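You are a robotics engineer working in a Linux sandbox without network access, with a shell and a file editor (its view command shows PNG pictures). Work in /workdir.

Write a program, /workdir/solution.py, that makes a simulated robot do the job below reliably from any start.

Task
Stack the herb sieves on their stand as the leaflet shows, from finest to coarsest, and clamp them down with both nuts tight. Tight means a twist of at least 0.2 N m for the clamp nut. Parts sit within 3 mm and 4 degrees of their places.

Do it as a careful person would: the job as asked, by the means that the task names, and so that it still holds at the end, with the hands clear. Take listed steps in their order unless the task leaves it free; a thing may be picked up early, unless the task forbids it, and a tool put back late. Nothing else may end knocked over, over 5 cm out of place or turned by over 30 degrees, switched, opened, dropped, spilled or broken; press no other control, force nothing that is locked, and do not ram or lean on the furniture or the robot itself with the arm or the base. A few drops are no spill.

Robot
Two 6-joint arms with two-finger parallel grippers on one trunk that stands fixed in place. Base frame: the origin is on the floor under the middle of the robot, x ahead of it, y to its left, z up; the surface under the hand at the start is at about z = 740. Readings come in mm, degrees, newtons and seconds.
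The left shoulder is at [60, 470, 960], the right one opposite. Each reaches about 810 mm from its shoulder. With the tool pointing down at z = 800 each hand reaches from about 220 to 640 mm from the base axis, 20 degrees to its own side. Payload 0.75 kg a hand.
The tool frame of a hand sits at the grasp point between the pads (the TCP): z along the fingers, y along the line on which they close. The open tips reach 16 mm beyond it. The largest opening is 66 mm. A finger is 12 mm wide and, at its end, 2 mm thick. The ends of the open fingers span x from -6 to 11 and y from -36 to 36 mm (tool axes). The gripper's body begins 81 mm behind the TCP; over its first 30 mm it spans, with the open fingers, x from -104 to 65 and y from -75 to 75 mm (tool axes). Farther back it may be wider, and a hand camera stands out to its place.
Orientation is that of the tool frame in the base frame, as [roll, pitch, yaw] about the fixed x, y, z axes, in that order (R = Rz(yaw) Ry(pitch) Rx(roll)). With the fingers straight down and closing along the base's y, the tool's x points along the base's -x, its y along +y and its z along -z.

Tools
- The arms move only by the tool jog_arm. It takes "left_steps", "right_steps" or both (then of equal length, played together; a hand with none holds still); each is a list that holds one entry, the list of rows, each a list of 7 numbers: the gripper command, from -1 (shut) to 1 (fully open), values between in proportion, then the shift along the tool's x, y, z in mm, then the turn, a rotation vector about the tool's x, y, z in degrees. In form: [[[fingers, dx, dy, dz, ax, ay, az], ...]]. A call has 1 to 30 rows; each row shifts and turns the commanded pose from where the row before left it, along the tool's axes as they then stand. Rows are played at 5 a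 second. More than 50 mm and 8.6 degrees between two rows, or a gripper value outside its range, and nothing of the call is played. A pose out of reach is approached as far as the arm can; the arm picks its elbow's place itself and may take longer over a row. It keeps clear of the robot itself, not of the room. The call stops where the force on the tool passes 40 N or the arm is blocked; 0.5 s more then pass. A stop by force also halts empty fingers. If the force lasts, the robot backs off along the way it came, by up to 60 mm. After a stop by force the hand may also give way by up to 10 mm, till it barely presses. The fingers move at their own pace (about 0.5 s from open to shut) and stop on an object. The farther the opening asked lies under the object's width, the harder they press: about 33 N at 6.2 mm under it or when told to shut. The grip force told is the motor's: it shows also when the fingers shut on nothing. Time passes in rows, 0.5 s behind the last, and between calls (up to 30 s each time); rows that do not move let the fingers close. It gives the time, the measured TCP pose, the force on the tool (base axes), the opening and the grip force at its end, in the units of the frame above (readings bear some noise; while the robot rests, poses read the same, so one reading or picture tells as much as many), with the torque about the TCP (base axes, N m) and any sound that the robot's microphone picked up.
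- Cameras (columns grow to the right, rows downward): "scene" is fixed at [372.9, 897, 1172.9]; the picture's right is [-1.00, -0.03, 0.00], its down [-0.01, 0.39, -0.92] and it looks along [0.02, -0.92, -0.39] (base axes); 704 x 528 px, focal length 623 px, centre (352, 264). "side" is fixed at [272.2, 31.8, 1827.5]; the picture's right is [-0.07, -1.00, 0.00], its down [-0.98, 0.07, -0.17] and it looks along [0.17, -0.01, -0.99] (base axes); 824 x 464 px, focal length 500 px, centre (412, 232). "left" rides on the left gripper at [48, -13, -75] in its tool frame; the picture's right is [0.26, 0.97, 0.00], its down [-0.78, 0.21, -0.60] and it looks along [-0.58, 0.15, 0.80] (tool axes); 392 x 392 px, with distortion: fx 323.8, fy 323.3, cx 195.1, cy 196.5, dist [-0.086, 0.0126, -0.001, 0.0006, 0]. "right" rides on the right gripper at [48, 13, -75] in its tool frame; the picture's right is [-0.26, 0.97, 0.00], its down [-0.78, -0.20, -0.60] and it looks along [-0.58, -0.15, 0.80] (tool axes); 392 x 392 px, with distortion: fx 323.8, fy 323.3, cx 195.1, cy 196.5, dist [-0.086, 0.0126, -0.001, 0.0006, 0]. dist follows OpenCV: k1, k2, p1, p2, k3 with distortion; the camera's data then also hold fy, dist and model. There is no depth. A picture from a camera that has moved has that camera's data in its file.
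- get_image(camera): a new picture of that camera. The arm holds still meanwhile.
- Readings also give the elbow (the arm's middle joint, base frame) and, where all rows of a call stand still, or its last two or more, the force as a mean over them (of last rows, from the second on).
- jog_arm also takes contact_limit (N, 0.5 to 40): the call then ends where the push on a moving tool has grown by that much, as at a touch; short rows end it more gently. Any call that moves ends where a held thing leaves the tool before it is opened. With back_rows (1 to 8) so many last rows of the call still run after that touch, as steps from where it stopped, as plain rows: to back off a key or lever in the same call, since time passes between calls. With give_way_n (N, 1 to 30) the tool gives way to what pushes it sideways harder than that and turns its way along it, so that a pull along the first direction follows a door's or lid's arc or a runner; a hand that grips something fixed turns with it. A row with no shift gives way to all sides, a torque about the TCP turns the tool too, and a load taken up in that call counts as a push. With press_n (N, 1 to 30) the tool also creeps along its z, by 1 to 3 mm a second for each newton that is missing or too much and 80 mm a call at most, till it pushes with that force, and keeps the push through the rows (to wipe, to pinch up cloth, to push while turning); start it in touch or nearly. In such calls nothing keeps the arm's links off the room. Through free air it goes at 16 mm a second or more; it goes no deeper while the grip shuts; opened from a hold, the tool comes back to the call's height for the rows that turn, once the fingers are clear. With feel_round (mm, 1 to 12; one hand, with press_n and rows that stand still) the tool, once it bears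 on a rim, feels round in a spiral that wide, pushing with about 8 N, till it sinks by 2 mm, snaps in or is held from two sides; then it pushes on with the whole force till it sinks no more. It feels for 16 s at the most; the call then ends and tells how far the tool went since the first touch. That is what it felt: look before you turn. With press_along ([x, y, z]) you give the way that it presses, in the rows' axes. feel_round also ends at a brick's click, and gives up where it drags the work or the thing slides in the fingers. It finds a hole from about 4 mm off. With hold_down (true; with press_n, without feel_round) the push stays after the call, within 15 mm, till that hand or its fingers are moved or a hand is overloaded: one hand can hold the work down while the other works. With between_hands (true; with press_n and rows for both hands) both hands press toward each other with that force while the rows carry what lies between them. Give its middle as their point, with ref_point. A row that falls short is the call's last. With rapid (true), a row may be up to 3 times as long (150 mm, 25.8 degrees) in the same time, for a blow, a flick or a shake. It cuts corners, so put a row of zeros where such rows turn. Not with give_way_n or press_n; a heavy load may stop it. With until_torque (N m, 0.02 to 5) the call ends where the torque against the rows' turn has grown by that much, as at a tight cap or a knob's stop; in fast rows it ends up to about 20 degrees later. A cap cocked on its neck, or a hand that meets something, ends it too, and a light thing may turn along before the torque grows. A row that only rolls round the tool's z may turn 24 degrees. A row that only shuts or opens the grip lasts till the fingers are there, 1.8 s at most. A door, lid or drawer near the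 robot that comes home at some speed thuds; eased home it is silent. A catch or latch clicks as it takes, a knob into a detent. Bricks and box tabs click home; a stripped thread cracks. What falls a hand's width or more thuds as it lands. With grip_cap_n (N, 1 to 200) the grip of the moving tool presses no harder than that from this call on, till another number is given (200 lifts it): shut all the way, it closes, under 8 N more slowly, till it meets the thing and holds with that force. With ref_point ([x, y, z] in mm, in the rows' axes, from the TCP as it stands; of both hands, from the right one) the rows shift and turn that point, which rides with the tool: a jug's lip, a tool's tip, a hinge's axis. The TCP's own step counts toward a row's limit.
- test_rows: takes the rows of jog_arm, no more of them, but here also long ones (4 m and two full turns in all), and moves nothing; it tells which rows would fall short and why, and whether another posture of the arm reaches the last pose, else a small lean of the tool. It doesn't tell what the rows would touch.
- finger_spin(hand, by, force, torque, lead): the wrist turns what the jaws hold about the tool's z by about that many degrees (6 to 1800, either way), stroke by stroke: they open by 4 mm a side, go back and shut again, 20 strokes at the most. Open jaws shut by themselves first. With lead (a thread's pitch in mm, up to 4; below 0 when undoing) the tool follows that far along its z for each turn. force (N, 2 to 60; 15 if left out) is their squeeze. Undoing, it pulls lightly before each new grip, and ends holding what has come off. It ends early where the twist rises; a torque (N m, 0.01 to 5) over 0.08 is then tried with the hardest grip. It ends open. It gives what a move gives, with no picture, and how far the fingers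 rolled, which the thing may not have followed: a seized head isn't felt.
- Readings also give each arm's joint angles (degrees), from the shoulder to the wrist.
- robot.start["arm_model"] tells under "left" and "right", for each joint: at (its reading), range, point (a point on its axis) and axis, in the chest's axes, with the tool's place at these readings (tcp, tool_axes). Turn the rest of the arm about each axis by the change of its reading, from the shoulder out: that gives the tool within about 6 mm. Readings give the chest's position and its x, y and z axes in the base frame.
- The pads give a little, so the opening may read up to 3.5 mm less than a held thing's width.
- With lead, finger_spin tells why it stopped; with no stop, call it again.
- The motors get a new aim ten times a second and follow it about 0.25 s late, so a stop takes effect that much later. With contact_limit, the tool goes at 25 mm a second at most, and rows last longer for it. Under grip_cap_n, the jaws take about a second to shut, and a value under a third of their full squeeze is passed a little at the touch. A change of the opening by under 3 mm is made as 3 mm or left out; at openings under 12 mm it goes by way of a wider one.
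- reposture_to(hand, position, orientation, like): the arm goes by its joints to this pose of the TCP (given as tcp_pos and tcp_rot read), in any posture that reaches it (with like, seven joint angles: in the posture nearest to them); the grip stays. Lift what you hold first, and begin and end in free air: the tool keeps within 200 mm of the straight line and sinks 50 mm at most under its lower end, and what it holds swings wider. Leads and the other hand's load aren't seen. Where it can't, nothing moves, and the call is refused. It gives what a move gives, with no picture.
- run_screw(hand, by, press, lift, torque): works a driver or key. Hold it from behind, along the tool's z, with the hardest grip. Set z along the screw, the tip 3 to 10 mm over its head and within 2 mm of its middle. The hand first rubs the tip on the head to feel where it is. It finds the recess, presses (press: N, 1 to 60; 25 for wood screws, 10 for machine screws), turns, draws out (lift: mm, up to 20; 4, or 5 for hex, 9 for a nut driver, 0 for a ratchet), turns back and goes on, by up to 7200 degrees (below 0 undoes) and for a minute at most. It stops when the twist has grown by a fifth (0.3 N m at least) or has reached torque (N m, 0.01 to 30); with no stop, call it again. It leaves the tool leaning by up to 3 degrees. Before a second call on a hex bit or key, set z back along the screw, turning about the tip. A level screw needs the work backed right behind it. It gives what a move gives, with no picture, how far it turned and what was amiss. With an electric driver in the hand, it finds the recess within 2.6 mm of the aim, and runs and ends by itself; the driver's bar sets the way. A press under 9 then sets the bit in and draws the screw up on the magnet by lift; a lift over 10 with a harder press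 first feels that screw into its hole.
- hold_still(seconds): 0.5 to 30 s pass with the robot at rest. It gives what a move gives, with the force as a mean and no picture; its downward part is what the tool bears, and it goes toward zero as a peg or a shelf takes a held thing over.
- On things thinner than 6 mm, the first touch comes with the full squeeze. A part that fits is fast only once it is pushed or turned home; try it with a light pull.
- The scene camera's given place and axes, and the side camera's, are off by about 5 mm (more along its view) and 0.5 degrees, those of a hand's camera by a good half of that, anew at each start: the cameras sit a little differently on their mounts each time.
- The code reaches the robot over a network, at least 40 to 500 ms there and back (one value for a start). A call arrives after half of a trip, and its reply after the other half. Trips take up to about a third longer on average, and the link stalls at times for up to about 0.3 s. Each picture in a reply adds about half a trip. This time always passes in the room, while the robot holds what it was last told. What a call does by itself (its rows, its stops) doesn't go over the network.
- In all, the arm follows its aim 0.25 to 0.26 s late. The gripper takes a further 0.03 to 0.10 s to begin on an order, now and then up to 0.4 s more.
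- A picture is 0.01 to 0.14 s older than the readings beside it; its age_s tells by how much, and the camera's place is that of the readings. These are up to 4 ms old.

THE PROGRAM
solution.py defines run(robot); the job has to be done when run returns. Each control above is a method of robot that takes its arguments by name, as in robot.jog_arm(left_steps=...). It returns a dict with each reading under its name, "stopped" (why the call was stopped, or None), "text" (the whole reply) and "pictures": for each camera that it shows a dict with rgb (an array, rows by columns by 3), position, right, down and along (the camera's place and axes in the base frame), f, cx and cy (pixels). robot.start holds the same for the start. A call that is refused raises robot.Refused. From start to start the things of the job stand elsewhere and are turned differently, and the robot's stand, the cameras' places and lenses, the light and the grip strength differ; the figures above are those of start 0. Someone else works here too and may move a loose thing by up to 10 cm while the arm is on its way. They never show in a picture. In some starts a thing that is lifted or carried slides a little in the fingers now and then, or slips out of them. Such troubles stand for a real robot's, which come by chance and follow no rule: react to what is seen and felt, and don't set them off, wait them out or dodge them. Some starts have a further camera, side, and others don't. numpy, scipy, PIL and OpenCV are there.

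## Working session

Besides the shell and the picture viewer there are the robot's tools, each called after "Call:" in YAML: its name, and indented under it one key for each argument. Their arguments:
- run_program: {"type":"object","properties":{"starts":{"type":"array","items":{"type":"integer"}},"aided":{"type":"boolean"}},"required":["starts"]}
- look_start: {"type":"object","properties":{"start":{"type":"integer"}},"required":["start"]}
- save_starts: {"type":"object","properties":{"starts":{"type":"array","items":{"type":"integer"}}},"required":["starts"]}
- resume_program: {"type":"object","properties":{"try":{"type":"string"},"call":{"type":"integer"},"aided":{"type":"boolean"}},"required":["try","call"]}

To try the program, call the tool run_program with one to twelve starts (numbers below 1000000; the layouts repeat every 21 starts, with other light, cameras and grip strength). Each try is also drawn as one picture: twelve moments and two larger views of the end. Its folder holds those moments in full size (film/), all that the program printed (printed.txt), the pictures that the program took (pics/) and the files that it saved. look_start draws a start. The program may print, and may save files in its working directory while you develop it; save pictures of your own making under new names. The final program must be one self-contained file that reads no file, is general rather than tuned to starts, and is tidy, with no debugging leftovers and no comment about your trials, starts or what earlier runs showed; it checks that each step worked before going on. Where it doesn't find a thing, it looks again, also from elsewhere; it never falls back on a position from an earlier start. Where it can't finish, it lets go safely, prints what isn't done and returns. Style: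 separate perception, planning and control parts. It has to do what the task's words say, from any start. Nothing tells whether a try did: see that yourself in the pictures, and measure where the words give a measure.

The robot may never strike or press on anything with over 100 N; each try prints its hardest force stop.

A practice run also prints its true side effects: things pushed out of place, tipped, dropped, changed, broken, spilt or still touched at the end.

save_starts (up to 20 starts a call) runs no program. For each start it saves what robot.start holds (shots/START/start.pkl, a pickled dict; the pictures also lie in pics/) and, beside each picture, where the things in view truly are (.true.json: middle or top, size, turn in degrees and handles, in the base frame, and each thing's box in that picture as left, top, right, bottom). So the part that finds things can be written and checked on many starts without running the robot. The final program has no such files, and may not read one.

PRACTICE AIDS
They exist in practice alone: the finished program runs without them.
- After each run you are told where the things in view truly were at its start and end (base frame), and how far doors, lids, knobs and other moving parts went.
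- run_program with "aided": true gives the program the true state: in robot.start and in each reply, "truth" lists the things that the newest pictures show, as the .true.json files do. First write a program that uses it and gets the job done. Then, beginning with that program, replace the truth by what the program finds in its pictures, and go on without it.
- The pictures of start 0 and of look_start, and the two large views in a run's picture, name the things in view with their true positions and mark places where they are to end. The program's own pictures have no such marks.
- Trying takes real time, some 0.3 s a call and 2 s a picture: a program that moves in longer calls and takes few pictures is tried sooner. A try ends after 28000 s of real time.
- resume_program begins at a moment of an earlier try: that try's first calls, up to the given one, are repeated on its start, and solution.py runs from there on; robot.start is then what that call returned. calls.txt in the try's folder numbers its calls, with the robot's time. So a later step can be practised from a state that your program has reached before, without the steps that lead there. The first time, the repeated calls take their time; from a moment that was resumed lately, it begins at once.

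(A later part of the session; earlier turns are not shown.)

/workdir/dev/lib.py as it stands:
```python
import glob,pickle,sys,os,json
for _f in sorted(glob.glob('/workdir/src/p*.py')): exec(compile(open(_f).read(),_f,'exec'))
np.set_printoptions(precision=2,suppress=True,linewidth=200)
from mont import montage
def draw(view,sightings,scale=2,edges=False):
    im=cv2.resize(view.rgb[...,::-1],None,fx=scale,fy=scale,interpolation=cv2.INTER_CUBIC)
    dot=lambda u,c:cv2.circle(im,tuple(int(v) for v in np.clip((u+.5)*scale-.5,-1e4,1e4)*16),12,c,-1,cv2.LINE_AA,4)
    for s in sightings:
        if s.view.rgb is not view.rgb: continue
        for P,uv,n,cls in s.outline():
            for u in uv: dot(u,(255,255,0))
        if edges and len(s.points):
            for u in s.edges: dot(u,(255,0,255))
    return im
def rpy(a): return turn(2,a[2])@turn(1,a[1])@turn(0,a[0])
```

```bash
cd /workdir && sed -n 1,360p src/p4_job.py
```

```text
# ---------------------------------------------------------------------------------------------
# The job: looking
# ---------------------------------------------------------------------------------------------

SURVEY = [  # left-hand poses (place, heading, tilt) that look over the table from well above the rods
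    ((300, 250, 1080), 0, -10), ((300, 130, 1060), -30, -10), ((400, 200, 1060), -30, 20), ((480, 170, 1030), 60, 10),
    ((420, 330, 1070), 0, 15), ((520, 420, 1020), -70, 20), ((420, 440, 1060), 15, -5), ((300, 470, 1080), 20, -10)]
CLOSE_LOOKS = [  # choices of tilts and swings
    ((0, 10), (-60, -45)), ((35, 45), (30, 45)), ((0, 10), (45, 60)), ((35, 45), (-45, -30)), ((20, 30), (-15, 0, 15))]
FURTHER_LOOKS = [(330, 80), (330, 260), (330, 440), (560, 440), (560, 260), (560, 80)]  # spots on the table's left half
REST = ((290, 400, 1020), 0, 10)
SLIDE = (2.5, 0.7, 2.5, 2, 6, 2)  # how a part may sit off its place in the fingers
SLIPS = [(along, 0, out, 0, swung, 0)  # and where to look for it if it has slid farther
         for swung in (0, 9, -9, 20, -20) for out in (0, 5) for along in ((0,) if swung else (0, 3, -3))]
ALIGNED = {  # how exactly a part must hover over its seat (shift and turn)
    "ring": (0.6, 0.6, 1.2, 1.0, 1.0, 6.0), "bar": (0.4, 0.4, 1.2, 0.8, 0.8, 0.3), "nut": (0.4, 0.4, 1.2, 1.2, 1.2, 10.0)}
HOME = {"ring": 4.5, "bar": 2.4, "nut": 4.0}  # from this height over its seat a part that is let go sinks in by itself
NUT_OPENING, STROKE = 50.0, 300.0
TIGHT = 0.34  # N m as the wrist reads it, of which its own friction makes some 0.05
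TIGHT_ENOUGH = (0.3, 0.26)  # where the pads slip before that, at the first and at the last grip
DRAG, LADEN_DRAG = 9.0, 22.0  # N that it takes to slide the stand
TRIES = 8


def mirrored(arm, place, heading, tilt):
    side = arm.model.side
    return tool_pose((place[0], place[1] * side, place[2]), heading * side, tilt)


def above(matrix, height):
    return shift(z=height) @ matrix


def highest(kind, place):
    """How high the edge, or the hole, that is least far in stands in a part's pose."""
    if kind == "bar":
        return place[2, 3] + ROD_OFFSET * abs(place[2, 0])
    return place[2, 3] + (NUT_RADIUS if kind == "nut" else RING_RADIUS) * math.sin(math.radians(lean_of(place)))


def sits_right(kind, seat, place):
    return apart(seat, place) < 3.5 and lean_of(place) < 3 and highest(kind, place) < seat[2, 3] + (2.5 if kind == "bar" else 4)


@contextlib.contextmanager
def on_trial(thing, move):
    """Counts a failure against the move's arm and grip, so that the next plan rather takes others."""
    try:
        yield
    except Failure:
        thing.failed[move.arm.name, move.grip.tilt, move.grip.side] += 1
        raise


class Job:
    def __init__(self, robot):
        self.rig, self.world = Rig(robot), World()
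        self.arms = self.rig.arms
        self.held = {arm: None for arm in self.arms}
        self.home, self.station = None, None  # where the stand was found, and where it is wanted for the work

    def space(self, arm):
        """The room that an arm has to travel in."""
        thing, grip = self.held[arm] or (None, None)
        return Space(self.world, arm.model, self.rig.other(arm).balls(), max(arm.opening, 3), grip and grip.load(), None, thing)

    def work_space(self, arm, touching=()):
        """The room that an arm has to put down what it holds. The other arm can get out of the way."""
        thing, grip = self.held[arm]
        return Space(self.world, arm.model, None, grip.opening, grip.load(), touching, thing)

    def gaze_space(self, arm, others=None):
        """The room that an arm has to look from, with its fingers wide open."""
        return Space(self.world, arm.model, self.rig.other(arm).balls() if others is None else others, WIDE_OPEN)

    def travel(self, arm, tool):
        """Goes to a tool pose by a clear way. The other arm makes room if it has to, and is free to."""
        goal, other = arm.model.solve(tool), self.rig.other(arm)
        if goal is None:
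            raise NoWay(f"the {arm.name} arm cannot reach far enough")
        way = None
        if gap_between(other.balls(), np.vstack(arm.model.balls(goal, WIDE_OPEN))) > 30:
            way = self.space(arm).route(arm.joints(), goal)
        if way is None and (self.held[other] or other.asked_opening != SHUT):
            self.rest(other)
        self.follow(arm, way or self.space(arm).route(arm.joints(), goal))

    def follow(self, arm, way):
        if way is None:
            raise NoWay(f"there is no clear way for the {arm.name} arm")
        for joints in way:
            self.rig.move({arm: [joints]}, FAST * (0.7 if self.held[arm] else 1))

    def rest(self, arm):
        self.follow(arm, self.space(arm).route(arm.joints(), arm.model.solve(mirrored(arm, *REST))))

    def look_from(self, arm, tool):
        """Takes an empty hand, wide open, to a pose to look from. Tells whether there was such a pose, and a way to it."""
        if tool is None:
            return False
        if arm.asked_opening != WIDE_OPEN:
            self.rig.set_fingers([arm], WIDE_OPEN)
        try:
            self.travel(arm, tool)
        except NoWay:
            return False
        return True

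    def survey(self):
        """Looks over the table with both hands, finds the things and calibrates the arms on them."""
        if self.world.things:
            self.clear_hands()
        taken = {arm: [] for arm in self.arms}
        for look in SURVEY:
            self.rig.move({arm: [arm.model.solve(mirrored(arm, *look))] for arm in self.arms})
            for arm in self.arms:
                taken[arm].append(self.rig.picture(arm))
        views, fingers, slacks = [], [], []
        for arm in self.arms:
            arm.wood = wood_colour([self.rig.view(arm, picture) for picture in taken[arm]])
            views += [self.rig.view(arm, picture) for picture in taken[arm]]
            fingers.append(sight_fingers(views[-len(SURVEY):]))
            slacks += arm.model.slacks() + fingers[-1].chain[-1:]
        calibrate(views, slacks, fingers, SIEVES, calibrated=False)
        for closer in (True, False):
            found = calibrate(views, slacks, fingers, SHAPES, calibrated=True)
            self.world.things = [Thing(kind, place) for kind, place, _ in found]
            self.world.map_table(views)
            if closer:
                views += [view for arm in self.arms for view in self.close_views(arm)]
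        doubtful = [thing for thing, (_, _, lead) in zip(self.world.things, found) if lead < 3]
        missing = collections.Counter([*SHAPES, "nut"]) - collections.Counter(kind for kind, _, _ in found)
        for thing in doubtful + [Thing(kind, standing(OPEN_GROUND, 0)) for kind in missing.elements()]:
            note("doubt", thing.kind, thing.place[:2, 3])
            self.search(thing)
            self.world.things += [thing] * (thing not in doubtful)
            self.world.map_table(views)

    def close_views(self, arm):
        """Views of the nearest things from low down and from all sides, in postures like those of the work."""
        things = [thing for thing in self.world.things if thing.kind in SIEVES + ("stand",)]
        things.sort(key=lambda thing: np.linalg.norm(thing.place[:3, 3] - [450, 150 * arm.model.side, TABLE]))
        views = []
        for tilts, swings in CLOSE_LOOKS:
            for thing in things[len(views) % 3:][:4]:
                if self.look_from(arm, plan_gaze(self.gaze_space(arm), thing.place[:3, 3] + [0, 0, 20], 210, tilts, swings)):
                    views.append(self.rig.view(arm))
                    break
        self.rest(arm)
        return views

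    def confirm(self, arm, thing):
        """Whether a thing close under the hand is still in its place, which is then known more exactly."""
        slack = Slack(3, 3, 0.7, 0.3, 0.3, 2 * (thing.kind in OBLONG))
        sighting = Sighting(self.rig.view(arm), DETAILS[thing.kind], [thing.place, slack])
        home_in([sighting], [slack], 16)
        report("confirm", thing.kind, [sighting], place_of(sighting))
        if shown_well(sighting):
            thing.place = level(place_of(sighting)) if thing.on_table() else place_of(sighting)
        return shown_well(sighting)

    def spot(self, arm, thing):
        """Looks for a thing anywhere on the table from where the hand is, and notes its place."""
        if thing.kind == "stand" and self.world.stack():
            place = find_stack(self.rig.view(arm), self.seats())
            if place is not None:
                self.world.place_stand(place @ turn(2, 180 * round((yaw_of(thing.place) - yaw_of(place)) / 180)))
            return place is not None
        twins = [other for other in self.world.things if other is not thing and other.kind == thing.kind]
        seen = [sighting for _, sighting in detect(self.rig.view(arm), [thing.kind])
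                if all(apart(place_of(sighting), twin.place) > 20 for twin in twins)]
        if seen:
            thing.place = level(place_of(max(seen, key=Sighting.hits)))
        return bool(seen)

    def lookouts(self, arm, place):
        """Poses from which a hand sees a place from several sides, and then all of its own side of the table."""
        for swings in ((-45, -30), (0,), (30, 45)):
            yield plan_gaze(self.gaze_space(arm), place[:3, 3], 340, (0, 15, 30), swings)
        yield from (mirrored(arm, *look) for look in SURVEY)
        for x, y in FURTHER_LOOKS:
            yield plan_gaze(self.gaze_space(arm), np.array([x, y * arm.model.side, TABLE]), 340, (0, 15, 30))

    def search(self, thing):
        """Looks for a thing round its last place, then all over the table."""
        for arm in sorted(self.arms, key=lambda arm: -arm.model.side * thing.place[1, 3]):
            if any(self.look_from(arm, tool) and self.spot(arm, thing) for tool in self.lookouts(arm, thing.place)):
                return
        raise Failure(f"the {thing.kind} is not to be found")

    def check_clear(self, arm, place):
        """Looks at a place on the table that is about to be used, in case someone has moved a thing there."""
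        if not self.look_from(arm, plan_gaze(self.gaze_space(arm), level(place)[:3, 3], 340, (0, 15, 30))):
            return
        loose = self.world.loose()
        for kind, sighting in detect(self.rig.view(arm), sorted({thing.kind for thing in loose})):
            gaps = {thing: apart(thing.place, place_of(sighting)) for thing in loose if thing.kind == kind}
            thing = min(gaps, key=gaps.get)
            if 15 < gaps[thing] < 140:
                note("doubt", thing.kind, thing.place[:2, 3], place_of(sighting)[:2, 3])
                before = thing.place
                self.search(thing)
                if apart(thing.place, before) > 15:
                    raise Failure(f"the {thing.kind} has moved")

    # -----------------------------------------------------------------------------------------
    # The job: taking and setting down
    # -----------------------------------------------------------------------------------------

    def take(self, thing, move):
        """Grips a thing on the table and lifts it."""
        arm, grip, planned = move.arm, move.grip, thing.place
        self.rig.set_fingers([arm], grip.opening)
        self.travel(arm, off(move.pick, grip.way_down()[-1]))
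        if not self.confirm(arm, thing):
            self.search(thing)
            if apart(thing.place, planned) > 6:
                raise Failure(f"the {thing.kind} has moved")
            self.rig.set_fingers([arm], grip.opening)
            self.travel(arm, off(move.pick, grip.way_down()[-1]))
        turned_by = wrap(yaw_of(thing.place) - yaw_of(planned), 180) * (thing.kind == "bar")
        tool = grip.at(thing.place, yaw_of(move.pick @ inverse(grip.tool)) + turned_by)
        self.rig.slide(arm, above(tool, 22))
        self.rig.settle(arm, above(tool, 22), np.eye(4), (1.5, 1.5, 3, 2, 2, 2), 3)
        self.grasp(arm, thing, grip, tool)
        self.rig.slide(arm, above(tool, LIFT))
        self.check_grip(arm)

    def grasp(self, arm, thing, grip, tool):
        self.rig.slide(arm, tool, SLOW)
        self.rig.settle(arm, tool, np.eye(4), (1.0, 1.0, 1.2, 1.2, 1.2, 1.2), 4)
        self.rig.set_fingers([arm], SHUT)
        self.held[arm] = thing, grip
        self.check_grip(arm)

    def holds(self, arm):
        _, grip = self.held[arm]
        return max(1.0, grip.width - 4) < arm.opening < grip.width + 3

    def check_grip(self, arm):
        if not self.holds(arm):
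            raise Failure(f"the {arm.name} hand does not hold the {self.held[arm][0].kind}")

    def in_hand(self, arm):
        """The held part's pose in the tool's frame, as the hand's own camera sees it."""
        (thing, grip), view, slack = self.held[arm], self.rig.view(arm), Slack(*SLIDE)
        sighting = Sighting(view, DETAILS[thing.kind], view.hand + [slack, inverse(grip.tool)])
        home_in_from(SLIPS, [sighting], [slack])
        report("hand", thing.kind, [sighting], place_of(sighting))
        return compose(sighting.chain[-2:]) if shown_well(sighting, share=0.6, least=15) else inverse(grip.tool)

    def let_go(self, arm, opening):
        self.rig.set_fingers([arm], opening)
        self.held[arm] = None
        self.rig.slide(arm, above(arm.tool(), 22), SLOW)

    def set_down(self, arm, place):
        """Stands the held thing on the table."""
        thing, grip = self.held[arm]
        cost, tool = grip.best(self.work_space(arm), place, UPWARD)
        if cost == math.inf:
            raise Failure(f"the {thing.kind} cannot be set down there")
        self.travel(arm, above(tool, LIFT))
        self.check_grip(arm)
        thing.place = level(tool @ inverse(grip.tool))
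        holding = self.in_hand(arm)
        if arm.model.solve(thing.place @ inverse(holding)) is not None:
            tool = thing.place @ inverse(holding)
        self.rig.slide(arm, above(tool, 8))
        self.rig.settle(arm, above(tool, 8), holding, (3, 3, 1.5, 1.5, 1.5, 5), 3)
        self.rig.slide(arm, above(tool, -1), SLOW, free=False)
        self.let_go(arm, grip.opening)
        self.rig.slide(arm, above(tool, LIFT))

    def put_aside(self, arm):
        """Stands the held thing on the nearest free spot."""
        thing, grip = self.held[arm]
        self.set_down(arm, plan_spot(self.work_space(arm), thing, grip, arm.tool()))

    # -----------------------------------------------------------------------------------------
    # The job: stacking
    # -----------------------------------------------------------------------------------------

    def post_watcher(self, watcher, target, others, swings=range(-40, 41, 10)):
        """Brings a free hand to where it sees a target from the side, clear of the balls that the other arm will fill."""
        for distance in (190, 220, 260, 320):
            if self.look_from(watcher, plan_gaze(self.gaze_space(watcher, others), target, distance, (30, 38), swings)):
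                return
        raise Failure("there is no place from which to watch the stack")

    def seats(self, without=None):
        return [(thing.kind, thing.seat) for thing in self.world.stack() if thing is not without]

    def watch_stack(self, height):
        """Brings both hands to where they see the stack at a height over the table."""
        target = transform(self.world.one("stand").place, (0, 0, height))
        for arm in self.arms:
            other_hand = np.array([(*(target + [-back, -90 * arm.model.side, back]), 70) for back in (100, 200)])
            self.post_watcher(arm, target, other_hand)

    def stack_fit(self, arms, without=None):
        """A fit, still to be done, of the stack to new views from these hands."""
        views = [self.rig.view(arm) for arm in arms]
        views = [view.behind(*self.rig.other(arm).finger_hulls()) for arm, view in zip(arms, views)]
        return StackFit(views, self.world.one("stand").place, self.seats(without))

    def sight_stand(self, arms):
        stand, seen = self.world.one("stand"), self.stack_fit(arms)
        stand.lost = not seen.find()
        report("stand", "stand", seen.sightings, compose(seen.stand))
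        if stand.lost:
            raise Failure("the stand is not in its place")
        self.world.place_stand(compose(seen.stand))
        return seen

    def sight_held(self, arm, shapes=DETAILS):
        """Fits the stack and the part held over it to new views from both hands."""
        thing, grip = self.held[arm]
        self.check_grip(arm)
        seen, slack = self.stack_fit([arm, self.rig.other(arm)]), Slack(*SLIDE)
        good = seen.find((thing.kind, shapes[thing.kind], seen.views[0].hand + [slack, inverse(grip.tool)]), slack, SLIPS)
        report("held", thing.kind, seen.sightings, seen.place(), "stand", compose(seen.stand))
        if not good:
            raise Failure(f"the {thing.kind} does not show over the stand")
        self.world.place_stand(compose(seen.stand))
        return seen

    def aim_tool(self, arm, seen, goal):
        """The tool's pose that brings the held part, as it was just seen, to a goal in the stand's frame."""
        return compose(seen.stand) @ goal @ inverse(seen.place()) @ arm.tool()

    def steer(self, arm, seen, goal, tolerances):
        tool, holding = self.aim_tool(arm, seen, goal), inverse(arm.tool()) @ seen.place()
        if np.linalg.norm(difference(arm.tool(), tool)) > 4:
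            self.rig.slide(arm, tool, SLOW)
        self.rig.settle(arm, tool, holding, tolerances)

    def hover(self, arm, goal, tolerances):
        """Steers the held part till the cameras show it at a goal in the stand's frame."""
        seen = self.sight_held(arm)
        for _ in range(3):
            if within(difference(seen.on_stand(), goal), tolerances * 1.6):
                break
            self.steer(arm, seen, goal, tolerances)
            seen = self.sight_held(arm)
        return seen

    def press_in(self, arm, seen, goal, radius, sway=0.0, pivot=(0, 0, 0)):
        """Lowers the held part to a goal in the stand's frame. What goes onto the rods is stirred meanwhile."""
        tool = self.aim_tool(arm, seen, goal)
        if self.held[arm][0].kind in CLAMP:
            self.rig.stir(arm, tool, radius, sway, transform(seen.place(), pivot))
        else:
            self.rig.slide(arm, tool, SLOW / 2, free=False)

    def insert(self, arm, seat):
        """Lowers the held part, which is just over the stack or partly on it, into its seat."""
        kind = self.held[arm][0].kind
        family = kind if kind in CLAMP else "ring"
        entry, aligned = ENTRIES.get(kind, SKIRT_HEIGHT), np.array(ALIGNED[family])
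```

```bash
cd /workdir && sed -n 361,710p src/p4_job.py
```

```text
        seen, depth, swept, trims = self.sight_held(arm), 1.0, True, 0
        for _ in range(11):
            place = seen.on_stand()
            height, yaw = highest(kind, place) - seat[2, 3], yaw_of(place)
            goal = seat @ turn(2, yaw - wrap(yaw, 180) * (kind == "bar"))
            note("  in", round(height, 1), difference(goal, place))
            if kind in STACK_ORDER[1:]:  # it keeps within the ring below, as near to the stand's axis as may be
                goal[:2, 3] = 0.35 * seen.on_stand(1)[:2, 3]
            if height < HOME[family]:
                if family != "ring" or apart(place, seat) < 1.2 + 0.2 * trims or trims == 3:
                    return
                trims += 1
                self.steer(arm, seen, above(goal, 1.5), aligned)
            elif height < entry - 2.5:
                depth -= 0.7
                self.press_in(arm, seen, above(goal, depth), 2.5 if kind == "bar" else 0.5, 1.5 * (kind == "bar"))
            elif kind == "bar" and 2 * (place[2, 3] - seat[2, 3]) - height < entry - 4 and not swept:  # one end is on its rod
                swept = True
                self.press_in(arm, seen, above(goal, entry - 6), 0.8, 3.5, (-ROD_OFFSET * np.sign(place[2, 0]), 0, 0))
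            else:
                self.steer(arm, seen, above(goal, entry + 9), aligned * 3)
                seen, swept = self.hover(arm, above(goal, entry + 3), aligned), False
                self.press_in(arm, seen, above(goal, entry - 7), 2.5, 1.5)
            seen = self.sight_held(arm, NESTED)
        raise Failure(f"the {kind} does not go in")

    def sight_part(self, thing, seat, arms, slack):
        """Fits the stack, with a part that lies near a seat on it, to new views. Gives the fit, or None."""
        seen = self.stack_fit(arms, without=thing)
        good = seen.find((thing.kind, NESTED[thing.kind], seen.stand + [seat, slack]), slack, SLIPS[:1])
        report("seated", thing.kind, seen.sightings, seen.place(), "stand", compose(seen.stand))
        if good:
            self.world.place_stand(compose(seen.stand))
        return seen if good else None

    def spot_on_stack(self, thing, arms):
        """Looks for a part that was let go over its seat. Notes where it lies, and whether it sits right."""
        for loose in (1, 2.5):
            seen = self.sight_part(thing, thing.aim, arms, Slack(*np.array((2, 2, 2.5, 2.5, 2.5, thing.kind == "bar")) * loose))
            if seen:
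                thing.place = seen.place()
                thing.seat = thing.aim.copy() if sits_right(thing.kind, thing.aim, seen.on_stand()) else None
                return True
        return False

    def seat_held(self, arm):
        """Inserts the held part, lets it go and looks how it sits. A bar that hangs on the rods is taken again."""
        thing, grip = self.held[arm]
        for left in (2, 1, 0):
            self.insert(arm, thing.aim)
            tool = arm.tool()
            self.let_go(arm, grip.opening - 6)
            thing.place = self.world.one("stand").place @ thing.aim
            thing.lost = not self.spot_on_stack(thing, [arm, self.rig.other(arm)])
            if not left or thing.lost or thing.seat is not None or thing.kind != "bar":
                return
            self.grasp(arm, thing, grip, tool)

    def make_handy(self, thing, later):
        """Takes a thing to another spot on the table, if it is in the way or will be much easier to mount from there."""
        for _ in range(3):
            move = plan_relay(self.world, later, self.arms, thing)
            if move is None:
                return
            note("carry", thing.kind, move.arm.name, move.grip.tilt, move.drop[:2, 3])
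            self.check_clear(move.arm, move.drop)
            self.take(thing, move)
            with on_trial(thing, move):
                self.set_down(move.arm, move.drop @ inverse(move.grip.tool))

    def mount(self, thing):
        """Puts one part into its seat on the stand."""
        if thing.seat is not None:
            return
        self.make_handy(thing, self.world)
        move = plan_mounting(self.world, self.arms, thing)
        if move.cost == math.inf:
            raise Failure(f"no hand can bring the {thing.kind} to its place")
        note(thing.kind, move.arm.name, move.grip.tilt, move.grip.side)
        arm, watcher = move.arm, self.rig.other(move.arm)
        self.take(thing, move)
        way = [arm.model.solve(tool) for tool in move.waypoints()]
        seat = self.world.one("stand").place @ thing.aim
        if thing.kind == "bar":  # only from along the bar does it show whether both holes are over their rods
            self.post_watcher(watcher, transform(seat, (0, 0, ENTRIES["bar"] + 12)), move.balls(), (-20, -10, 0))
        else:
            self.post_watcher(watcher, transform(seat, (0, 0, 12)), move.balls())
        self.sight_stand([watcher])
        self.travel(arm, move.waypoints()[-1])
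        self.check_grip(arm)
        with on_trial(thing, move):
            self.rig.move({arm: way[-2::-1]}, STEADY)
            self.seat_held(arm)
            self.rig.move({arm: way[1:]}, STEADY)
            if thing.seat is None:
                raise Failure(f"the {thing.kind} does not sit right")

    def stack_part(self, kind):
        self.mount(self.world.one(kind))

    # -----------------------------------------------------------------------------------------
    # The job: moving the stand
    # -----------------------------------------------------------------------------------------

    @contextlib.contextmanager
    def rods_held(self, grips):
        """Keeps each of these hands shut on its own rod. Grips are tool poses in the stand's frame."""
        stand = self.world.one("stand")
        self.rig.set_fingers(list(grips), ROD_OPENING)
        for arm, grip in grips.items():
            self.travel(arm, off(stand.place @ grip, ROD_WAY))
        self.sight_stand(list(grips))
        try:
            for arm, grip in grips.items():
                self.rig.slide(arm, stand.place @ grip, SLOW)
                self.rig.settle(arm, stand.place @ grip, np.eye(4), (1.0, 1.0, 2, 1.5, 1.5, 1.5), 4)
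            self.rig.set_fingers(list(grips), SHUT)
            if not all(ROD_RADIUS < arm.opening < 3 * ROD_RADIUS for arm in grips):
                raise Failure("a hand missed its rod")
            yield
        finally:
            self.rig.ease(grips)
            self.rig.set_fingers(list(grips), ROD_OPENING)
            self.rig.move({arm: arm.line(off(arm.tool(), ROD_WAY)) for arm in grips}, SLOW)

    def draw(self, place):
        """Slides the stand, whose rods both hands hold, to a place. It counts as lost till it is seen again."""
        stand = self.world.one("stand")
        grips = {arm: inverse(stand.place) @ arm.tool() for arm in self.arms}
        pull = unit(place[:3, 3] - stand.place[:3, 3]) * (LADEN_DRAG if self.world.stack() else DRAG) / 2
        paths = {arm: [arm.pulling(joints, pull) for joints in arm.line(above(place, 2) @ grips[arm])] for arm in self.arms}
        self.home, stand.lost = stand.place if self.home is None else self.home, True
        try:
            self.rig.move(paths, SLOW, free=False)
        finally:
            self.world.place_stand(stand_between(grips, stand.place))
        note("  draw", difference(stand.place, place), [arm.opening for arm in self.arms])

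    def haul(self, goal, near):
        """Draws the stand over the table with a hand on each rod, till it is about so near to a goal (mm)."""
        for leeway in (1, 1, 1.25, 1.5, 1.75):
            if within(difference(self.world.one("stand").place, goal), np.array((1, 1, 1, 1, 1, 0.6)) * near * leeway):
                return
            place, grips = plan_haul(self.world, self.arms, goal)
            note("haul", place[:2, 3], [(int(g[2, 3]), round(lean_of(g @ TOOL_DOWN))) for g in grips.values()])
            with self.rods_held(grips):
                self.draw(place)
            self.sight_stand(self.arms)
        raise Failure("the stand does not follow the hands")

    def nuts(self):
        """For each arm the nut that goes onto the rod on its side."""
        nuts = sorted((thing for thing in self.world.things if thing.kind == "nut"), key=lambda nut: -nut.place[1, 3])
        rods = {arm: own_rod(arm, self.world.one("stand").place) for arm in self.arms}
        if nuts[0].aim is None:
            for rod, nut in zip(rods.values(), nuts):
                nut.aim = above(rod, LEVELS["nut"])
        return {arm: min(nuts, key=lambda nut: apart(nut.aim, rod)) for arm, rod in rods.items()}

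    def bring_near(self):
        """Clears the way and draws the stand to where the hands reach over its rods."""
        stand = self.world.one("stand")
        station = standing(*STATION, yaw=90 * np.sign(stand.place[1, 0]))
        self.world.keep_clear = [Thing("stand", place) for place in track(stand.place, station)]
        self.nuts()
        for thing in sorted(self.world.loose(), key=lambda thing: -len(thing.posts())):
            if thing.kind in CLAMP or in_the_way(self.world, thing) or apart(thing.place, station) < PLATE_LENGTH:
                self.make_handy(thing, self.world.with_stand_at(station, thing))
                if in_the_way(self.world, thing):
                    raise Failure(f"the {thing.kind} cannot be moved out of the way")
        for arm in self.arms:
            self.check_clear(arm, between(station, stand.place, 0.25) @ own_rod(arm, station))
        self.haul(station, 8)
        self.world.keep_clear, self.station = [], station

    def put_back(self):
        self.station = None
        if self.home is not None:
            self.haul(self.home, 20)

    # -----------------------------------------------------------------------------------------
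    # The job: the nuts
    # -----------------------------------------------------------------------------------------

    def mount_nut(self, arm):
        self.mount(self.nuts()[arm])

    def grip_nut(self, arm, nut, spin, centre):
        """Turns the open hand back to a spin of its wrist and shuts it on a nut. Gives the level at which the nut shows."""
        self.rig.set_fingers([arm], NUT_OPENING)
        self.rig.roll(arm, spin - arm.read_joints[5], 23)
        seen = self.sight_part(nut, nut.seat, [arm, self.rig.other(arm)], Slack(0.3, 0.3, 2, 0.5, 0.5, 0))
        if not seen:
            raise Failure("a nut does not show on its rod")
        tool = over_nut(seen.place(), yaw_of(arm.tool() @ TOOL_DOWN), centre) @ inverse(compose(seen.views[0].hand)) @ arm.tool()
        if np.linalg.norm(difference(arm.tool(), tool)) > 4:
            self.rig.slide(arm, tool, SLOW)
        self.rig.settle(arm, tool, np.eye(4), (0.5, 0.5, 0.8, 1, 1, 10), 5)
        self.rig.set_fingers([arm], SHUT)
        if abs(arm.opening - 2 * NUT_RADIUS) > 3:
            raise Failure("a hand missed its nut")
        return seen.on_stand()[2, 3]

    def run_down(self, arm, nut):
        """Spins a nut down its thread in long strokes, till it is about to meet the bar."""
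        for _ in range(14):
            if nut.seat[2, 3] < NUT_DOWN + 0.1:
                return
            height = max(nut.seat[2, 3], self.grip_nut(arm, nut, -STROKE / 2, 0.0) - 3.5)
            start = arm.read_joints[5]
            twist = self.rig.roll(arm, min(STROKE, (height - NUT_DOWN) / THREAD_PITCH * 360), 20, until_torque=0.22)
            height -= (arm.read_joints[5] - start) / 360 * THREAD_PITCH
            note("  run", round(height, 1), twist)
            nut.seat[2, 3] = NUT_DOWN if twist is None and height < NUT_DOWN + 2 else height
        raise Failure("a nut does not run down its thread")

    def tighten(self, arm, nut):
        """Turns a nut on in small steps, till the wrist feels enough twist. Takes a new grip where the pads slip."""
        felt = []
        for enough in np.linspace(*TIGHT_ENOUGH, 10):
            if self.grip_nut(arm, nut, -60, PAD_MIDDLE) > NUT_DOWN + 6:
                nut.seat[2, 3] += 4
                raise Failure("a nut is not down on the bar")
            start, twists = arm.tool() @ shift(PAD_MIDDLE), [0.0]
            while arm.read_joints[5] < 120 and len(twists) < 20 and apart(arm.tool() @ shift(PAD_MIDDLE), start) < 2.5:
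                twist = self.rig.roll(arm, 20 if twists[-1] < 0.13 else 10 if twists[-1] < 0.22 else 5, 6, PAD_MIDDLE)
                note("  twist", twist, arm.opening, apart(arm.tool() @ shift(PAD_MIDDLE), start))
                if twist is None or twist < max(twists) - 0.12:
                    break
                twists.append(twist)
                if np.mean(twists[-2:]) >= TIGHT:
                    return
            felt += twists
            if sum(twist >= enough for twist in felt) >= 4:
                return
        raise Failure("a nut does not come tight")

    def screw(self, arm, tight):
        """Runs a nut down, and tightens it if asked, while the other hand holds the stand still."""
        nut, other = self.nuts()[arm], self.rig.other(arm)
        grip = plan_rod_grip(self.world, other, [self.world.one("stand").place])
        if grip is None:
            raise Failure("no hand can hold the stand still")
        with self.rods_held({other: grip}):
            self.rig.set_fingers([arm], NUT_OPENING)
            self.travel(arm, above(over_nut(nut.place, bearing(nut.place[:3, 3] - arm.model.shoulder()) + STROKE / 2), 30))
            try:
                self.run_down(arm, nut)
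                if tight:
                    self.tighten(arm, nut)
            finally:
                self.rig.set_fingers([arm], NUT_OPENING)
                self.rig.slide(arm, above(arm.tool(), 40))

    # -----------------------------------------------------------------------------------------
    # The job: its steps, and going on after a mishap
    # -----------------------------------------------------------------------------------------

    def inspect(self):
        """Looks whether every part is still in its seat."""
        self.watch_stack(LEVELS["orange"])
        seen = self.sight_stand(self.arms)
        note("end", [difference(seat, seen.on_stand(index)).round(1).tolist() for index, (_, seat) in enumerate(self.seats())])
        if not all(sits_right(kind, seat, seen.on_stand(index)) for index, (kind, seat) in enumerate(self.seats())):
            raise Failure("the stack does not look right")

    def clear_hands(self):
        for arm in self.arms:
            self.rest(arm)

    def steps(self):
        """The job's steps, each as its name, what does it and that one's arguments."""
        left, right = self.arms
        return [("find the parts", self.survey), ("draw the stand near", self.bring_near),
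                *((f"stack the {kind}" + " sieve" * (kind in SIEVES), self.stack_part, kind) for kind in STACK_ORDER),
                ("fit the bar", self.stack_part, "bar"),
                ("fit the left nut", self.mount_nut, left), ("fit the right nut", self.mount_nut, right),
                ("run the left nut down", self.screw, left, False),  # before the other is tightened, or the bar would tilt
                ("tighten the right nut", self.screw, right, True), ("tighten the left nut", self.screw, left, True),
                ("put the stand back", self.put_back), ("check the stack", self.inspect),
                ("take the hands away", self.clear_hands)]

    def free_hands(self):
        """Sets down what the hands still hold, and marks as lost what has slipped out of them."""
        for arm in self.arms:
            if self.held[arm] and self.holds(arm):
                thing, grip = self.held[arm]
                place, clear = arm.tool() @ inverse(grip.tool), TABLE + LIFT
                if apart(place, self.world.one("stand").place) < ROD_OFFSET + NUT_RADIUS:
                    clear = TABLE + thing.aim[2, 3] + ENTRIES.get(thing.kind, SKIRT_HEIGHT) + 16
                self.rig.slide(arm, above(arm.tool(), max(0.0, clear - place[2, 3])), SLOW)
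                self.put_aside(arm)
            elif self.held[arm]:
                thing, grip = self.held[arm]
                thing.place, thing.lost, self.held[arm] = level(arm.tool() @ inverse(grip.tool)), True, None
                self.rig.set_fingers([arm], grip.opening)

    def recover(self):
        """Frees both hands, finds again what was lost, and fetches the stand if it has been moved."""
        self.free_hands()
        for thing in self.world.things:
            if thing.lost:
                if thing.aim is not None and apart(thing.place, self.world.one("stand").place) < 100:
                    self.watch_stack(thing.aim[2, 3] + 12)
                    thing.lost = not self.spot_on_stack(thing, self.arms)
                if thing.lost:
                    self.search(thing)
                thing.lost = False
        if self.station is not None and apart(self.world.one("stand").place, self.station) > 25:
            self.bring_near()

    def persist(self, step, *arguments):
        """Does a step, and after a mishap tidies up and tries it again."""
        for left in range(TRIES, 0, -1):
            try:
                self.recover()
                return step(*arguments)
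            except Failure as failure:
                note("  !", failure)
                if left == 1:
                    raise
                print(f"Trying again, because {failure}.")

    def give_up(self):
        for step in (self.free_hands, self.put_back, self.clear_hands):
            with contextlib.suppress(Failure):
                step()


def run(robot):
    job = begin(robot)
    steps = job.steps()
    for count, (_, *step) in enumerate(steps):
        if count < job.done: continue
        try:
            job.persist(*step)
        except Failure as failure:
            job.give_up()
            print(f"Stopped because {failure}. Not done: {', '.join(name for name, *_ in steps[count:])}.")
            return
        job.done = count + 1; checkpoint(job)
    print("The sieves are stacked and clamped.")
```

```bash
cd /workdir && cat dev/ed.py dev/build.sh dev/final.sh dev/resume.sh dev/b1.py; ls dev; cat dev/b5.py dev/b9.py
```

```text
def sub(p,a,b):
    p='/workdir/src/'+{0:'p0_head',1:'p1_see',2:'p2_plan',3:'p3_control',4:'p4_job'}[p]+'.py'
    s=open(p).read(); assert s.count(a)==1,(p,a,s.count(a)); open(p,'w').write(s.replace(a,b))
def between(p,a,z,b):
    p='/workdir/src/'+{0:'p0_head',1:'p1_see',2:'p2_plan',3:'p3_control',4:'p4_job'}[p]+'.py'
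    s=open(p).read(); assert s.count(a)==1,(p,a,s.count(a)); i=s.index(a); j=s.index(z,i) if z else len(s); open(p,'w').write(s[:i]+b+s[j:])
#!/bin/bash
# build.sh [extra files]: parts + extras + dev wrapper
cd /workdir; ( for f in src/p*.py "$@" dev/wrap.py; do cat $f; echo; done ) > solution.py
#!/bin/bash
# final.sh: the parts without the development hooks
cd /workdir; python3 - <<'P'
import glob,re
s='\n\n'.join(open(f).read().strip('\n')+'\n' for f in sorted(glob.glob('src/p*.py')))
s=re.sub(r'(?m)^ +(note|report)\(.*\n','',s)
s=s.replace('job = begin(robot)','job = Job(robot)').replace('        if count < job.done: continue\n','').replace('        job.done = count + 1; checkpoint(job)\n','')
open('solution.py','w').write(s)
P
#!/bin/bash
# resume.sh RUN:CALL ... [extra files]: build with those checkpoints
cd /workdir; python3 - "$@" <<'P'
import sys,pickle,base64,subprocess
R={}
def key(o): return tuple(o['left_tcp_pos']) if 'left_tcp_pos' in o else tuple(map(float,list(o['pictures'].values())[0]['position']))
for a in sys.argv[1:]:
    if ':' in a:
        run,c=a.split(':'); log=pickle.load(open(f'runs/{run}/log.pkl','rb'))
        R[tuple(next(o for _,_,o in log[int(c)::-1] if 'left_tcp_pos' in o)['left_tcp_pos'])]=base64.b64encode(open(f'runs/{run}/cp{int(c):04d}.bin','rb').read()).decode()
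open('/tmp/resume.py','w').write('RESUME='+repr(R)+'\n'); print(list(R))
subprocess.run(['dev/build.sh','/tmp/resume.py']+[a for a in sys.argv[1:] if ':' not in a])
P
wc -c solution.py
from lib import *
import json
d='/workdir/runs/039_start111/pics/'
names=['163_right','165_right','167_left','170_right','172_right','174_left','176_right','178_right','181_right','183_left','185_right']
ims=[]
def mk(n):
    j=json.load(open(d+n+'.json')); j['rgb']=cv2.imread(d+n+'.png')[...,::-1].copy()
    side=1 if 'left' in n else -1
    cam=camera_pose(j)
    m=pose(np.array([[0.26*side,0.97,0],[-0.78,0.21*side,-0.6],[-0.58,0.15*side,0.8]]).T,(48,-13*side,-75))
    u,_,v=np.linalg.svd(m[:3,:3]); m[:3,:3]=u@v
    hand=cam@inverse(m)
    return j,[hand],[m]
raw={n:mk(n) for n in names}
for n in names:
    j,h,m=raw[n]
    same=[View(raw[k][0],WOOD_FROM_GREY,raw[k][1],raw[k][2],66) for k in names if k.split('_')[1]==n.split('_')[1]]
    v=View(j,wood_colour(same),h,m,66)
    f=detect(v,['bar'],calibrated=False)
    for k,s in f:
        p=place_of(s); print(n,p[:3,3],round(yaw_of(p),1),s.hits(),s.expected,sum(len(x[0]) for x in s.outline()))
    im=draw(v,[s for _,s in f],1); cv2.putText(im,n,(5,20),0,0.6,(0,0,255),2); ims.append(im)
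montage(ims,4,'/tmp/v.png')
a1.py
a2.py
a3.py
a4.py
a5.py
b1.py
b2.py
b3.py
b4.py
b5.py
b5old.py
b6.py
b7.py
b8.py
b9.py
base.py
build.sh
cam.py
d10.py
d11.py
d12.py
d13.py
d6.py
d7.py
d8.py
d9.py
data.py
drop.py
dry.py
e.py
e1.py
e2.py
e3.py
e4.py
e5.py
e6.py
ed.py
ends.py
errs.py
f1.py
fd.py
final.sh
final_v1.txt
final_v2.txt
g1.py
h1.py
h2.py
k1.py
lib.py
libold.py
mock.py
mont.py
n1.py
n2.py
n3.py
n4.py
off.py
q1.py
replay.py
resume.sh
rl.py
s1.py
s2.py
s3.py
s4.py
see.py
stop.py
sv.py
t1.py
t2.py
t3.py
t4.py
t5.py
t6.py
truth.py
wrap.py
x1.py
x2.py
x3.py
x4.py
x5.py
z1.py
z2.py
z3.py
z4.py
z5.py
z6.py
z7.py
z8.py
from lib import *
import time
D=pickle.load(open('/tmp/barviews.pkl','rb')); res=[]; t0=time.process_time()
for n,(run,i,p,wood,h,m,op,T) in enumerate(D):
    v=View(p,wood,[h],[m],op)
    for _,s in detect(v,['bar']):
        P=place_of(s); eye=compose(v.chain)[:3,3]; ray=P[:3,3]-eye
        e=P[:3,:3].T@(P[:3,3]-T['centre']) if T else np.array([999,999,0])
        pts,pix,nor,_=next(iter(s.outline())); sh=v.shows(pix)
        sides=[(int((sg*s.points[:,1]>11.5).sum()),int((sg*pts[sh][:,1]>11.5).sum())) for sg in (1,-1)]
        res.append(dict(n=n,run=run,i=i,e=e,x=P[0,3],dist=np.linalg.norm(ray),steep=np.degrees(np.arcsin(-ray[2]/np.linalg.norm(ray))),hits=s.hits(),exp=s.expected,sides=sides))
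pickle.dump(res,open(sys.argv[1],'wb')); print('cpu',time.process_time()-t0)
import pickle,numpy as np,sys,collections
for f in sys.argv[1:]:
    R=pickle.load(open(f,'rb')); print(f)
    good=lambda r: np.hypot(*r['e'][:2])<14+12*(r['dist']>540)
    print(' good in survey', dict(collections.Counter(r['run'][:3]+r['run'][9:] for r in R if good(r) and r['i']<46)))
    print(' good',sum(map(good,R)),'bad',sum(not good(r) for r in R),'bad in survey',sum(not good(r) and r['i']<46 for r in R))
    if f==sys.argv[-1]:
        for r in R:
            if not good(r): print('  ',r['run'][:3],r['run'][9:],r['i'],np.round(r['e'][:2]),'x',round(r['x']),'d',round(r['dist']),'steep',round(r['steep']),r['hits'],r['exp'],r['sides'])
```

```bash
cd /workdir && cat dev/dry.py; cat dev/hooks.py 2>/dev/null | head -120; tail -30 runs/041_start125/printed.txt; nproc
```

```text
"""Dry run of the job with perception replaced by the truth."""
import sys,os; sys.path.insert(0,'/workdir/dev')
import mock,t4,lib,truth
from lib import *
G=lib.__dict__
def setup(n):
    robot=mock.Mock(n); w,_=t4.true_world(n); job=Job(robot); job.world=w
    for a in job.arms: a.friction.state[:]=[0,.03]; a.wood=np.array([.2,-.4])
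    jog=robot.jog_arm; calls=[0,0]
    def j(**k):
        o=jog(**k); calls[0]+=1; calls[1]+=max(len(v[0]) for v in k.values() if isinstance(v,list))
        for a in job.arms:
            if a.asked_opening>0: o[a.name+'_opening']=a.asked_opening
            else: o[a.name+'_opening']=job.held[a][1].width if job.held[a] else job._w
        return o
    robot.jog_arm=j
    take=job.take
    def take2(thing,move): job._w=move.grip.width; take(thing,move); job._w=8
    job.take=take2; job.confirm=lambda a,t:True; job._w=8
    class V:
        def __init__(s,a): s.hand=[a.tool(),Slack(0,0,0,0,0,0),np.eye(4)]
        def behind(s,*a): return s
    job.rig.view=lambda a,t=None:V(a)
    job.in_hand=lambda a:inverse(job.held[a][1].tool)
    def find(s,loose=None,*a):
        if loose: s.parts.insert(0,loose)
        return True
    StackFit.find=find
    G['detect']=lambda *a:[]; notes=[]; G['report']=G['checkpoint']=lambda *a:None; G['TRIES']=1; G['note']=lambda *a:notes.append(' '.join(map(str,a)))
    for a in job.arms: job.rig.move({a:[a.model.solve(mirrored(a,*SURVEY[-1]))]})
    return job,calls,notes
def go(n,skip):
    job,calls,notes=setup(n); G['begin']=lambda r:job; job.done=1; job.search=lambda t:None; job.give_up=lambda:notes.append('FAIL')
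    job.rig.robot.Refused=KeyboardInterrupt
    def roll(arm,angle,*a,**k):
        job._w=25; job.rig.step({arm:[arm.joints()+[0,0,0,0,0,angle]]}); return .4
    job.rig.roll=roll
    rh=job.rods_held
    def rods_held(g): job._w=8; return rh(g)
    job.rods_held=rods_held
    if skip:
        job.done=9
        for k in STACK_ORDER: job.world.one(k).seat=shift(z=LEVELS[k])
        job.world.place_stand(job.world.one('stand').place)
    G['print']=lambda s:s.startswith('Stop') and notes.append('FAIL '+s[:130])
    run(None); print(n,calls,end=' ')
    print('; '.join(x for x in notes if not x.startswith((' ','rods','end')) and (os.environ.get('A') or x.startswith(('carry','FAIL')) or ' 4' in x or ' 5' in x and 'haul' not in x)))
if __name__=='__main__':
    np.set_printoptions(precision=0,legacy='1.25')
    for n in map(int,sys.argv[2:]): go(n,sys.argv[1]=='end')
Trying again, because a move was stopped: stopped in row 5 (left hand): the held thing left the tool; the commanded pose is now the measured one.
Trying again, because a move was stopped: stopped in row 6 (left hand): the held thing left the tool; the commanded pose is now the measured one.
Trying again, because the bar is not to be found.
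Trying again, because the bar is not to be found.
Trying again, because the bar is not to be found.
Trying again, because the bar is not to be found.
Trying again, because the bar is not to be found.
Stopped because the bar is not to be found. Not done: fit the bar, fit the left nut, fit the right nut, run the left nut down, tighten the right nut, tighten the left nut, put the stand back, check the stack, take the hands away.
2
```

```bash
cd /workdir && cat dev/wrap.py dev/lib.py dev/drop.py dev/b2.py; ls runs/041_start125 runs/041_start125/pics | tail -70 | tr '\n' ' '; tail -5 runs/041_start125/calls.txt; sed -n 1,12p dev/t4.py
```

```text
# ======================= development wrapper =======================
import sys as _sys, pickle as _pickle, traceback as _traceback, time as _time
class _Log:
    def __init__(s, robot): s.r=robot; s.start=robot.start; s.log=[('start',{},robot.start)]; s.Refused=robot.Refused; s.truth=None
    def __getattr__(s,n):
        if n.startswith('__'): raise AttributeError(n)
        f=getattr(s.r,n)
        def g(**k):
            o=f(**k); s.log.append((n,k,o))
            if 'truth' in o and n=='get_image': s.truth=o['truth']
            return o
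        return g
_run=run
def run(robot):
    global ROBOT
    np.set_printoptions(precision=1, suppress=True, linewidth=200)
    ROBOT=_Log(robot); t=_time.process_time()
    try: _run(ROBOT)
    except Exception: print(_traceback.format_exc()[-(200 if isinstance(_sys.exc_info()[1],Failure) else 900):])
    finally:
        _pickle.dump(ROBOT.log,open('log.pkl','wb'))
        print('calls',len(ROBOT.log)-1,'pics',sum(n=='get_image' for n,_,_ in ROBOT.log),'cpu',round(_time.process_time()-t))
_NAME={'pan':'catch pan','lid':'sieve lid','bar':'clamp bar','nut':'clamp nut','stand':'sieve stand',**{c:c+' sieve' for c in SIEVES}}
_MID={'pan':13,'lid':13.5,'bar':15.5,'nut':9,'stand':107,**{c:13 for c in SIEVES}}
def _true(kind,place):
    c=transform(place,[0,0,_MID[kind]]); T=[t for t in ROBOT.truth or [] if t['name']==_NAME[kind]]
    if not T: return None,None
    t=min(T,key=lambda t:np.linalg.norm(c-t['centre'])); return c-t['centre'],t
def report(tag,kind,sightings,place,kind2=None,place2=None):
    e,t=_true(kind,place); line=f'  {tag} {kind} '+' '.join(f'{s.hits()}/{s.expected}' for s in sightings[:1])+f' all {sum(s.hits() for s in sightings)}/{sum(s.expected for s in sightings)}'
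    if kind2:
        e2,t2=_true(kind2,place2); line+=f' rel {place[:3,3]-place2[:3,3]} lean {lean_of(inverse(place2)@place):.1f}'
        if t and t2: line+=f' | err {e-e2} tilt {t["tilt"]}'
    elif t: line+=f' | err {e} at {t["centre"]} tilt {t["tilt"]}'
    open('report.txt','a').write(f'{len(ROBOT.log)-1}'+line+'\n'); views=list({id(s.view.rgb):s.view for s in sightings}.values()); ims=[]
    for v in views:
        im=cv2.resize(v.rgb[...,::-1],None,fx=2,fy=2,interpolation=cv2.INTER_CUBIC)
        dot=lambda u,c:cv2.circle(im,tuple(int(x) for x in np.clip((u+.5)*2-.5,-1e4,1e4)*16),14,c,-1,cv2.LINE_AA,4)
        for s in sightings:
            if s.view.rgb is v.rgb:
                for _,uv,_,_ in s.outline():
                    for u in uv[s.view.shows(uv)] if len(uv) else []: dot(u,(255,255,0))
                for u in (s.edges if len(s.points) else []): dot(u,(255,0,255))
        ims.append(im)
    cv2.imwrite(f'r{len(ROBOT.log)-1:04d}_{tag}_{kind}.jpg',np.hstack(ims),[cv2.IMWRITE_JPEG_QUALITY,80])
def _plain(o):
    if isinstance(o,np.ndarray): return {'__a':o.tolist()}
    return o
class _P(_pickle.Pickler):
    def persistent_id(s,o):
        if o is ROBOT: return 'robot'
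        if isinstance(o,type) and globals().get(o.__name__) is o: return 'c:'+o.__name__
class _U(_pickle.Unpickler):
    def persistent_load(s,i): return ROBOT if i=='robot' else globals()[i[2:]]
def checkpoint(job):
    import io,zlib
    b=io.BytesIO(); _P(b,2).dump(job); open(f'cp{len(ROBOT.log)-1:04d}.bin','wb').write(zlib.compress(b.getvalue()))
    note('cp')
def note(*a):
    open('report.txt','a').write(f'{len(ROBOT.log)-1} # '+' '.join(map(str,a))+'\n')
    pass
def begin(robot):
    import io,zlib,base64
    if 'RESUME' in globals():
        return _U(io.BytesIO(zlib.decompress(base64.b64decode(RESUME[min(RESUME,key=lambda t:math.dist(t,robot.start['left_tcp_pos'] if 'left_tcp_pos' in robot.start else list(robot.start['pictures'].values())[0]['position']))])))).load()
    job=Job(robot); job.done=0
    return job
import glob,pickle,sys,os,json
for _f in sorted(glob.glob('/workdir/src/p*.py')): exec(compile(open(_f).read(),_f,'exec'))
np.set_printoptions(precision=2,suppress=True,linewidth=200)
from mont import montage
def draw(view,sightings,scale=2,edges=False):
    im=cv2.resize(view.rgb[...,::-1],None,fx=scale,fy=scale,interpolation=cv2.INTER_CUBIC)
    dot=lambda u,c:cv2.circle(im,tuple(int(v) for v in np.clip((u+.5)*scale-.5,-1e4,1e4)*16),12,c,-1,cv2.LINE_AA,4)
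    for s in sightings:
        if s.view.rgb is not view.rgb: continue
        for P,uv,n,cls in s.outline():
            for u in uv: dot(u,(255,255,0))
        if edges and len(s.points):
            for u in s.edges: dot(u,(255,0,255))
    return im
def rpy(a): return turn(2,a[2])@turn(1,a[1])@turn(0,a[0])
# dev: forced drops. DROPS maps a layout (by survey order) to (kind, phase) pairs
def _drop(job,arm,phase):
    thing,grip=job.held[arm]
    if (thing.kind,phase) in job.drops:
        job.drops.remove((thing.kind,phase))
        p=arm.tool()@inverse(grip.tool); print(len(ROBOT.log)-1,'DROP',thing.kind,phase,p[:3,3],'lean %.0f'%lean_of(p))
        job.rig.set_fingers([arm],grip.width+9); job.rig.set_fingers([arm],SHUT)
        ROBOT.get_image(camera='scene'); print('   ->',[(t['centre'],t['tilt']) for t in ROBOT.truth if t['name']==_NAME[thing.kind]])
_take,_follow,_insert,_init=Job.take,Job.follow,Job.insert,Job.__init__
def take(s,thing,move):
    _take(s,thing,move); _drop(s,move.arm,'lift')
def follow(s,arm,way):
    if s.held[arm] and way and (s.held[arm][0].kind,'carry') in s.drops and way is not None:
        s.rig.move({arm:[(arm.joints()+way[0])/2]}); _drop(s,arm,'carry')
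    _follow(s,arm,way)
    if s.held[arm]: _drop(s,arm,'end')
def insert(s,arm,seat):
    _drop(s,arm,'over'); _insert(s,arm,seat)
def init(s,robot):
    _init(s,robot); s.drops=list(DROPS[int(abs(robot.start['left_tcp_pos'][0])*10)%len(DROPS)])
Job.take,Job.follow,Job.insert,Job.__init__=take,follow,insert,init
"""Caches calibrated views in which the bar lies on the table, with the truth."""
from rl import *
out=[]
for run in sorted(os.listdir('/workdir/runs')):
    if not (run[:3] in ('033','034','035','036','037') and os.path.exists(f'/workdir/runs/{run}/log.pkl')): continue
    try: R=Run(run)
    except Exception as e: print(run,e); continue
    c=0
    for i,(n,k,o) in enumerate(R.log):
        if n!='get_image' or k['camera'] not in('left','right') or 'truth' not in o: continue
        T=[t for t in o['truth'] if t['name']=='clamp bar']
        if T and abs(T[0]['centre'][2]-755.3)>1.5: continue
        v=R.view(i)
        if v.opening<60 or compose(v.chain)[2,3]<900: continue
        if not T and i>200: continue
        p=o['pictures'][v.arm.name]
        out.append((run,i,p,v.arm.wood,compose(v.hand),compose(v.arm.model.mount),v.opening,T[0] if T else None)); c+=1
    print(run,c)
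pickle.dump(out,open('/tmp/barviews.pkl','wb'))
791_left.json 791_left.png 793_left.json 793_left.png 795_left.json 795_left.png 797_left.json 797_left.png 799_left.json 799_left.png 801_left.json 801_left.png 803_left.json 803_left.png 805_left.json 805_left.png 807_left.json 807_left.png 809_left.json 809_left.png 811_left.json 811_left.png 813_left.json 813_left.png 815_left.json 815_left.png 817_left.json 817_left.png 819_left.json 819_left.png 821_left.json 821_left.png 823_left.json 823_left.png 825_right.json 825_right.png 827_right.json 827_right.png 829_right.json 829_right.png 831_right.json 831_right.png 834_right.json 834_right.png 836_right.json 836_right.png 838_right.json 838_right.png 840_right.json 840_right.png 842_right.json 842_right.png 844_right.json 844_right.png 846_right.json 846_right.png 848_right.json 848_right.png 850_right.json 850_right.png 852_right.json 852_right.png 856_left.json 856_left.png 857_right.json 857_right.png 869_left.json 869_left.png 870_right.json 870_right.png 814 1574.8 s jog_arm
815 1575.0 s get_image
816 1575.4 s get_image
817 1581.2 s jog_arm
818 1585.7 s jog_arm
"""Planner check on true layouts."""
from lib import *
import truth,time
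NAME={'pan':'catch pan','lid':'sieve lid','bar':'clamp bar','nut':'clamp nut','stand':'sieve stand',**{c:c+' sieve' for c in SIEVES}}
def true_world(n):
    w=World()
    for t in truth.layout(n):
        for k,v in NAME.items():
            if v==t['name']: w.things.append(Thing(k,standing(*t['centre'][:2],yaw=t['yaw'])))
    sx,sy=w.one('stand').place[:2,3]
    tall=(GRID[...,0]>sx+180)&(abs(GRID[...,1]-sy+150)<200)|(GRID[...,0]>990)
    for x,y,r,_ in posts_of(w.things): tall&=np.hypot(GRID[...,0]-x,GRID[...,1]-y)>r+15
```

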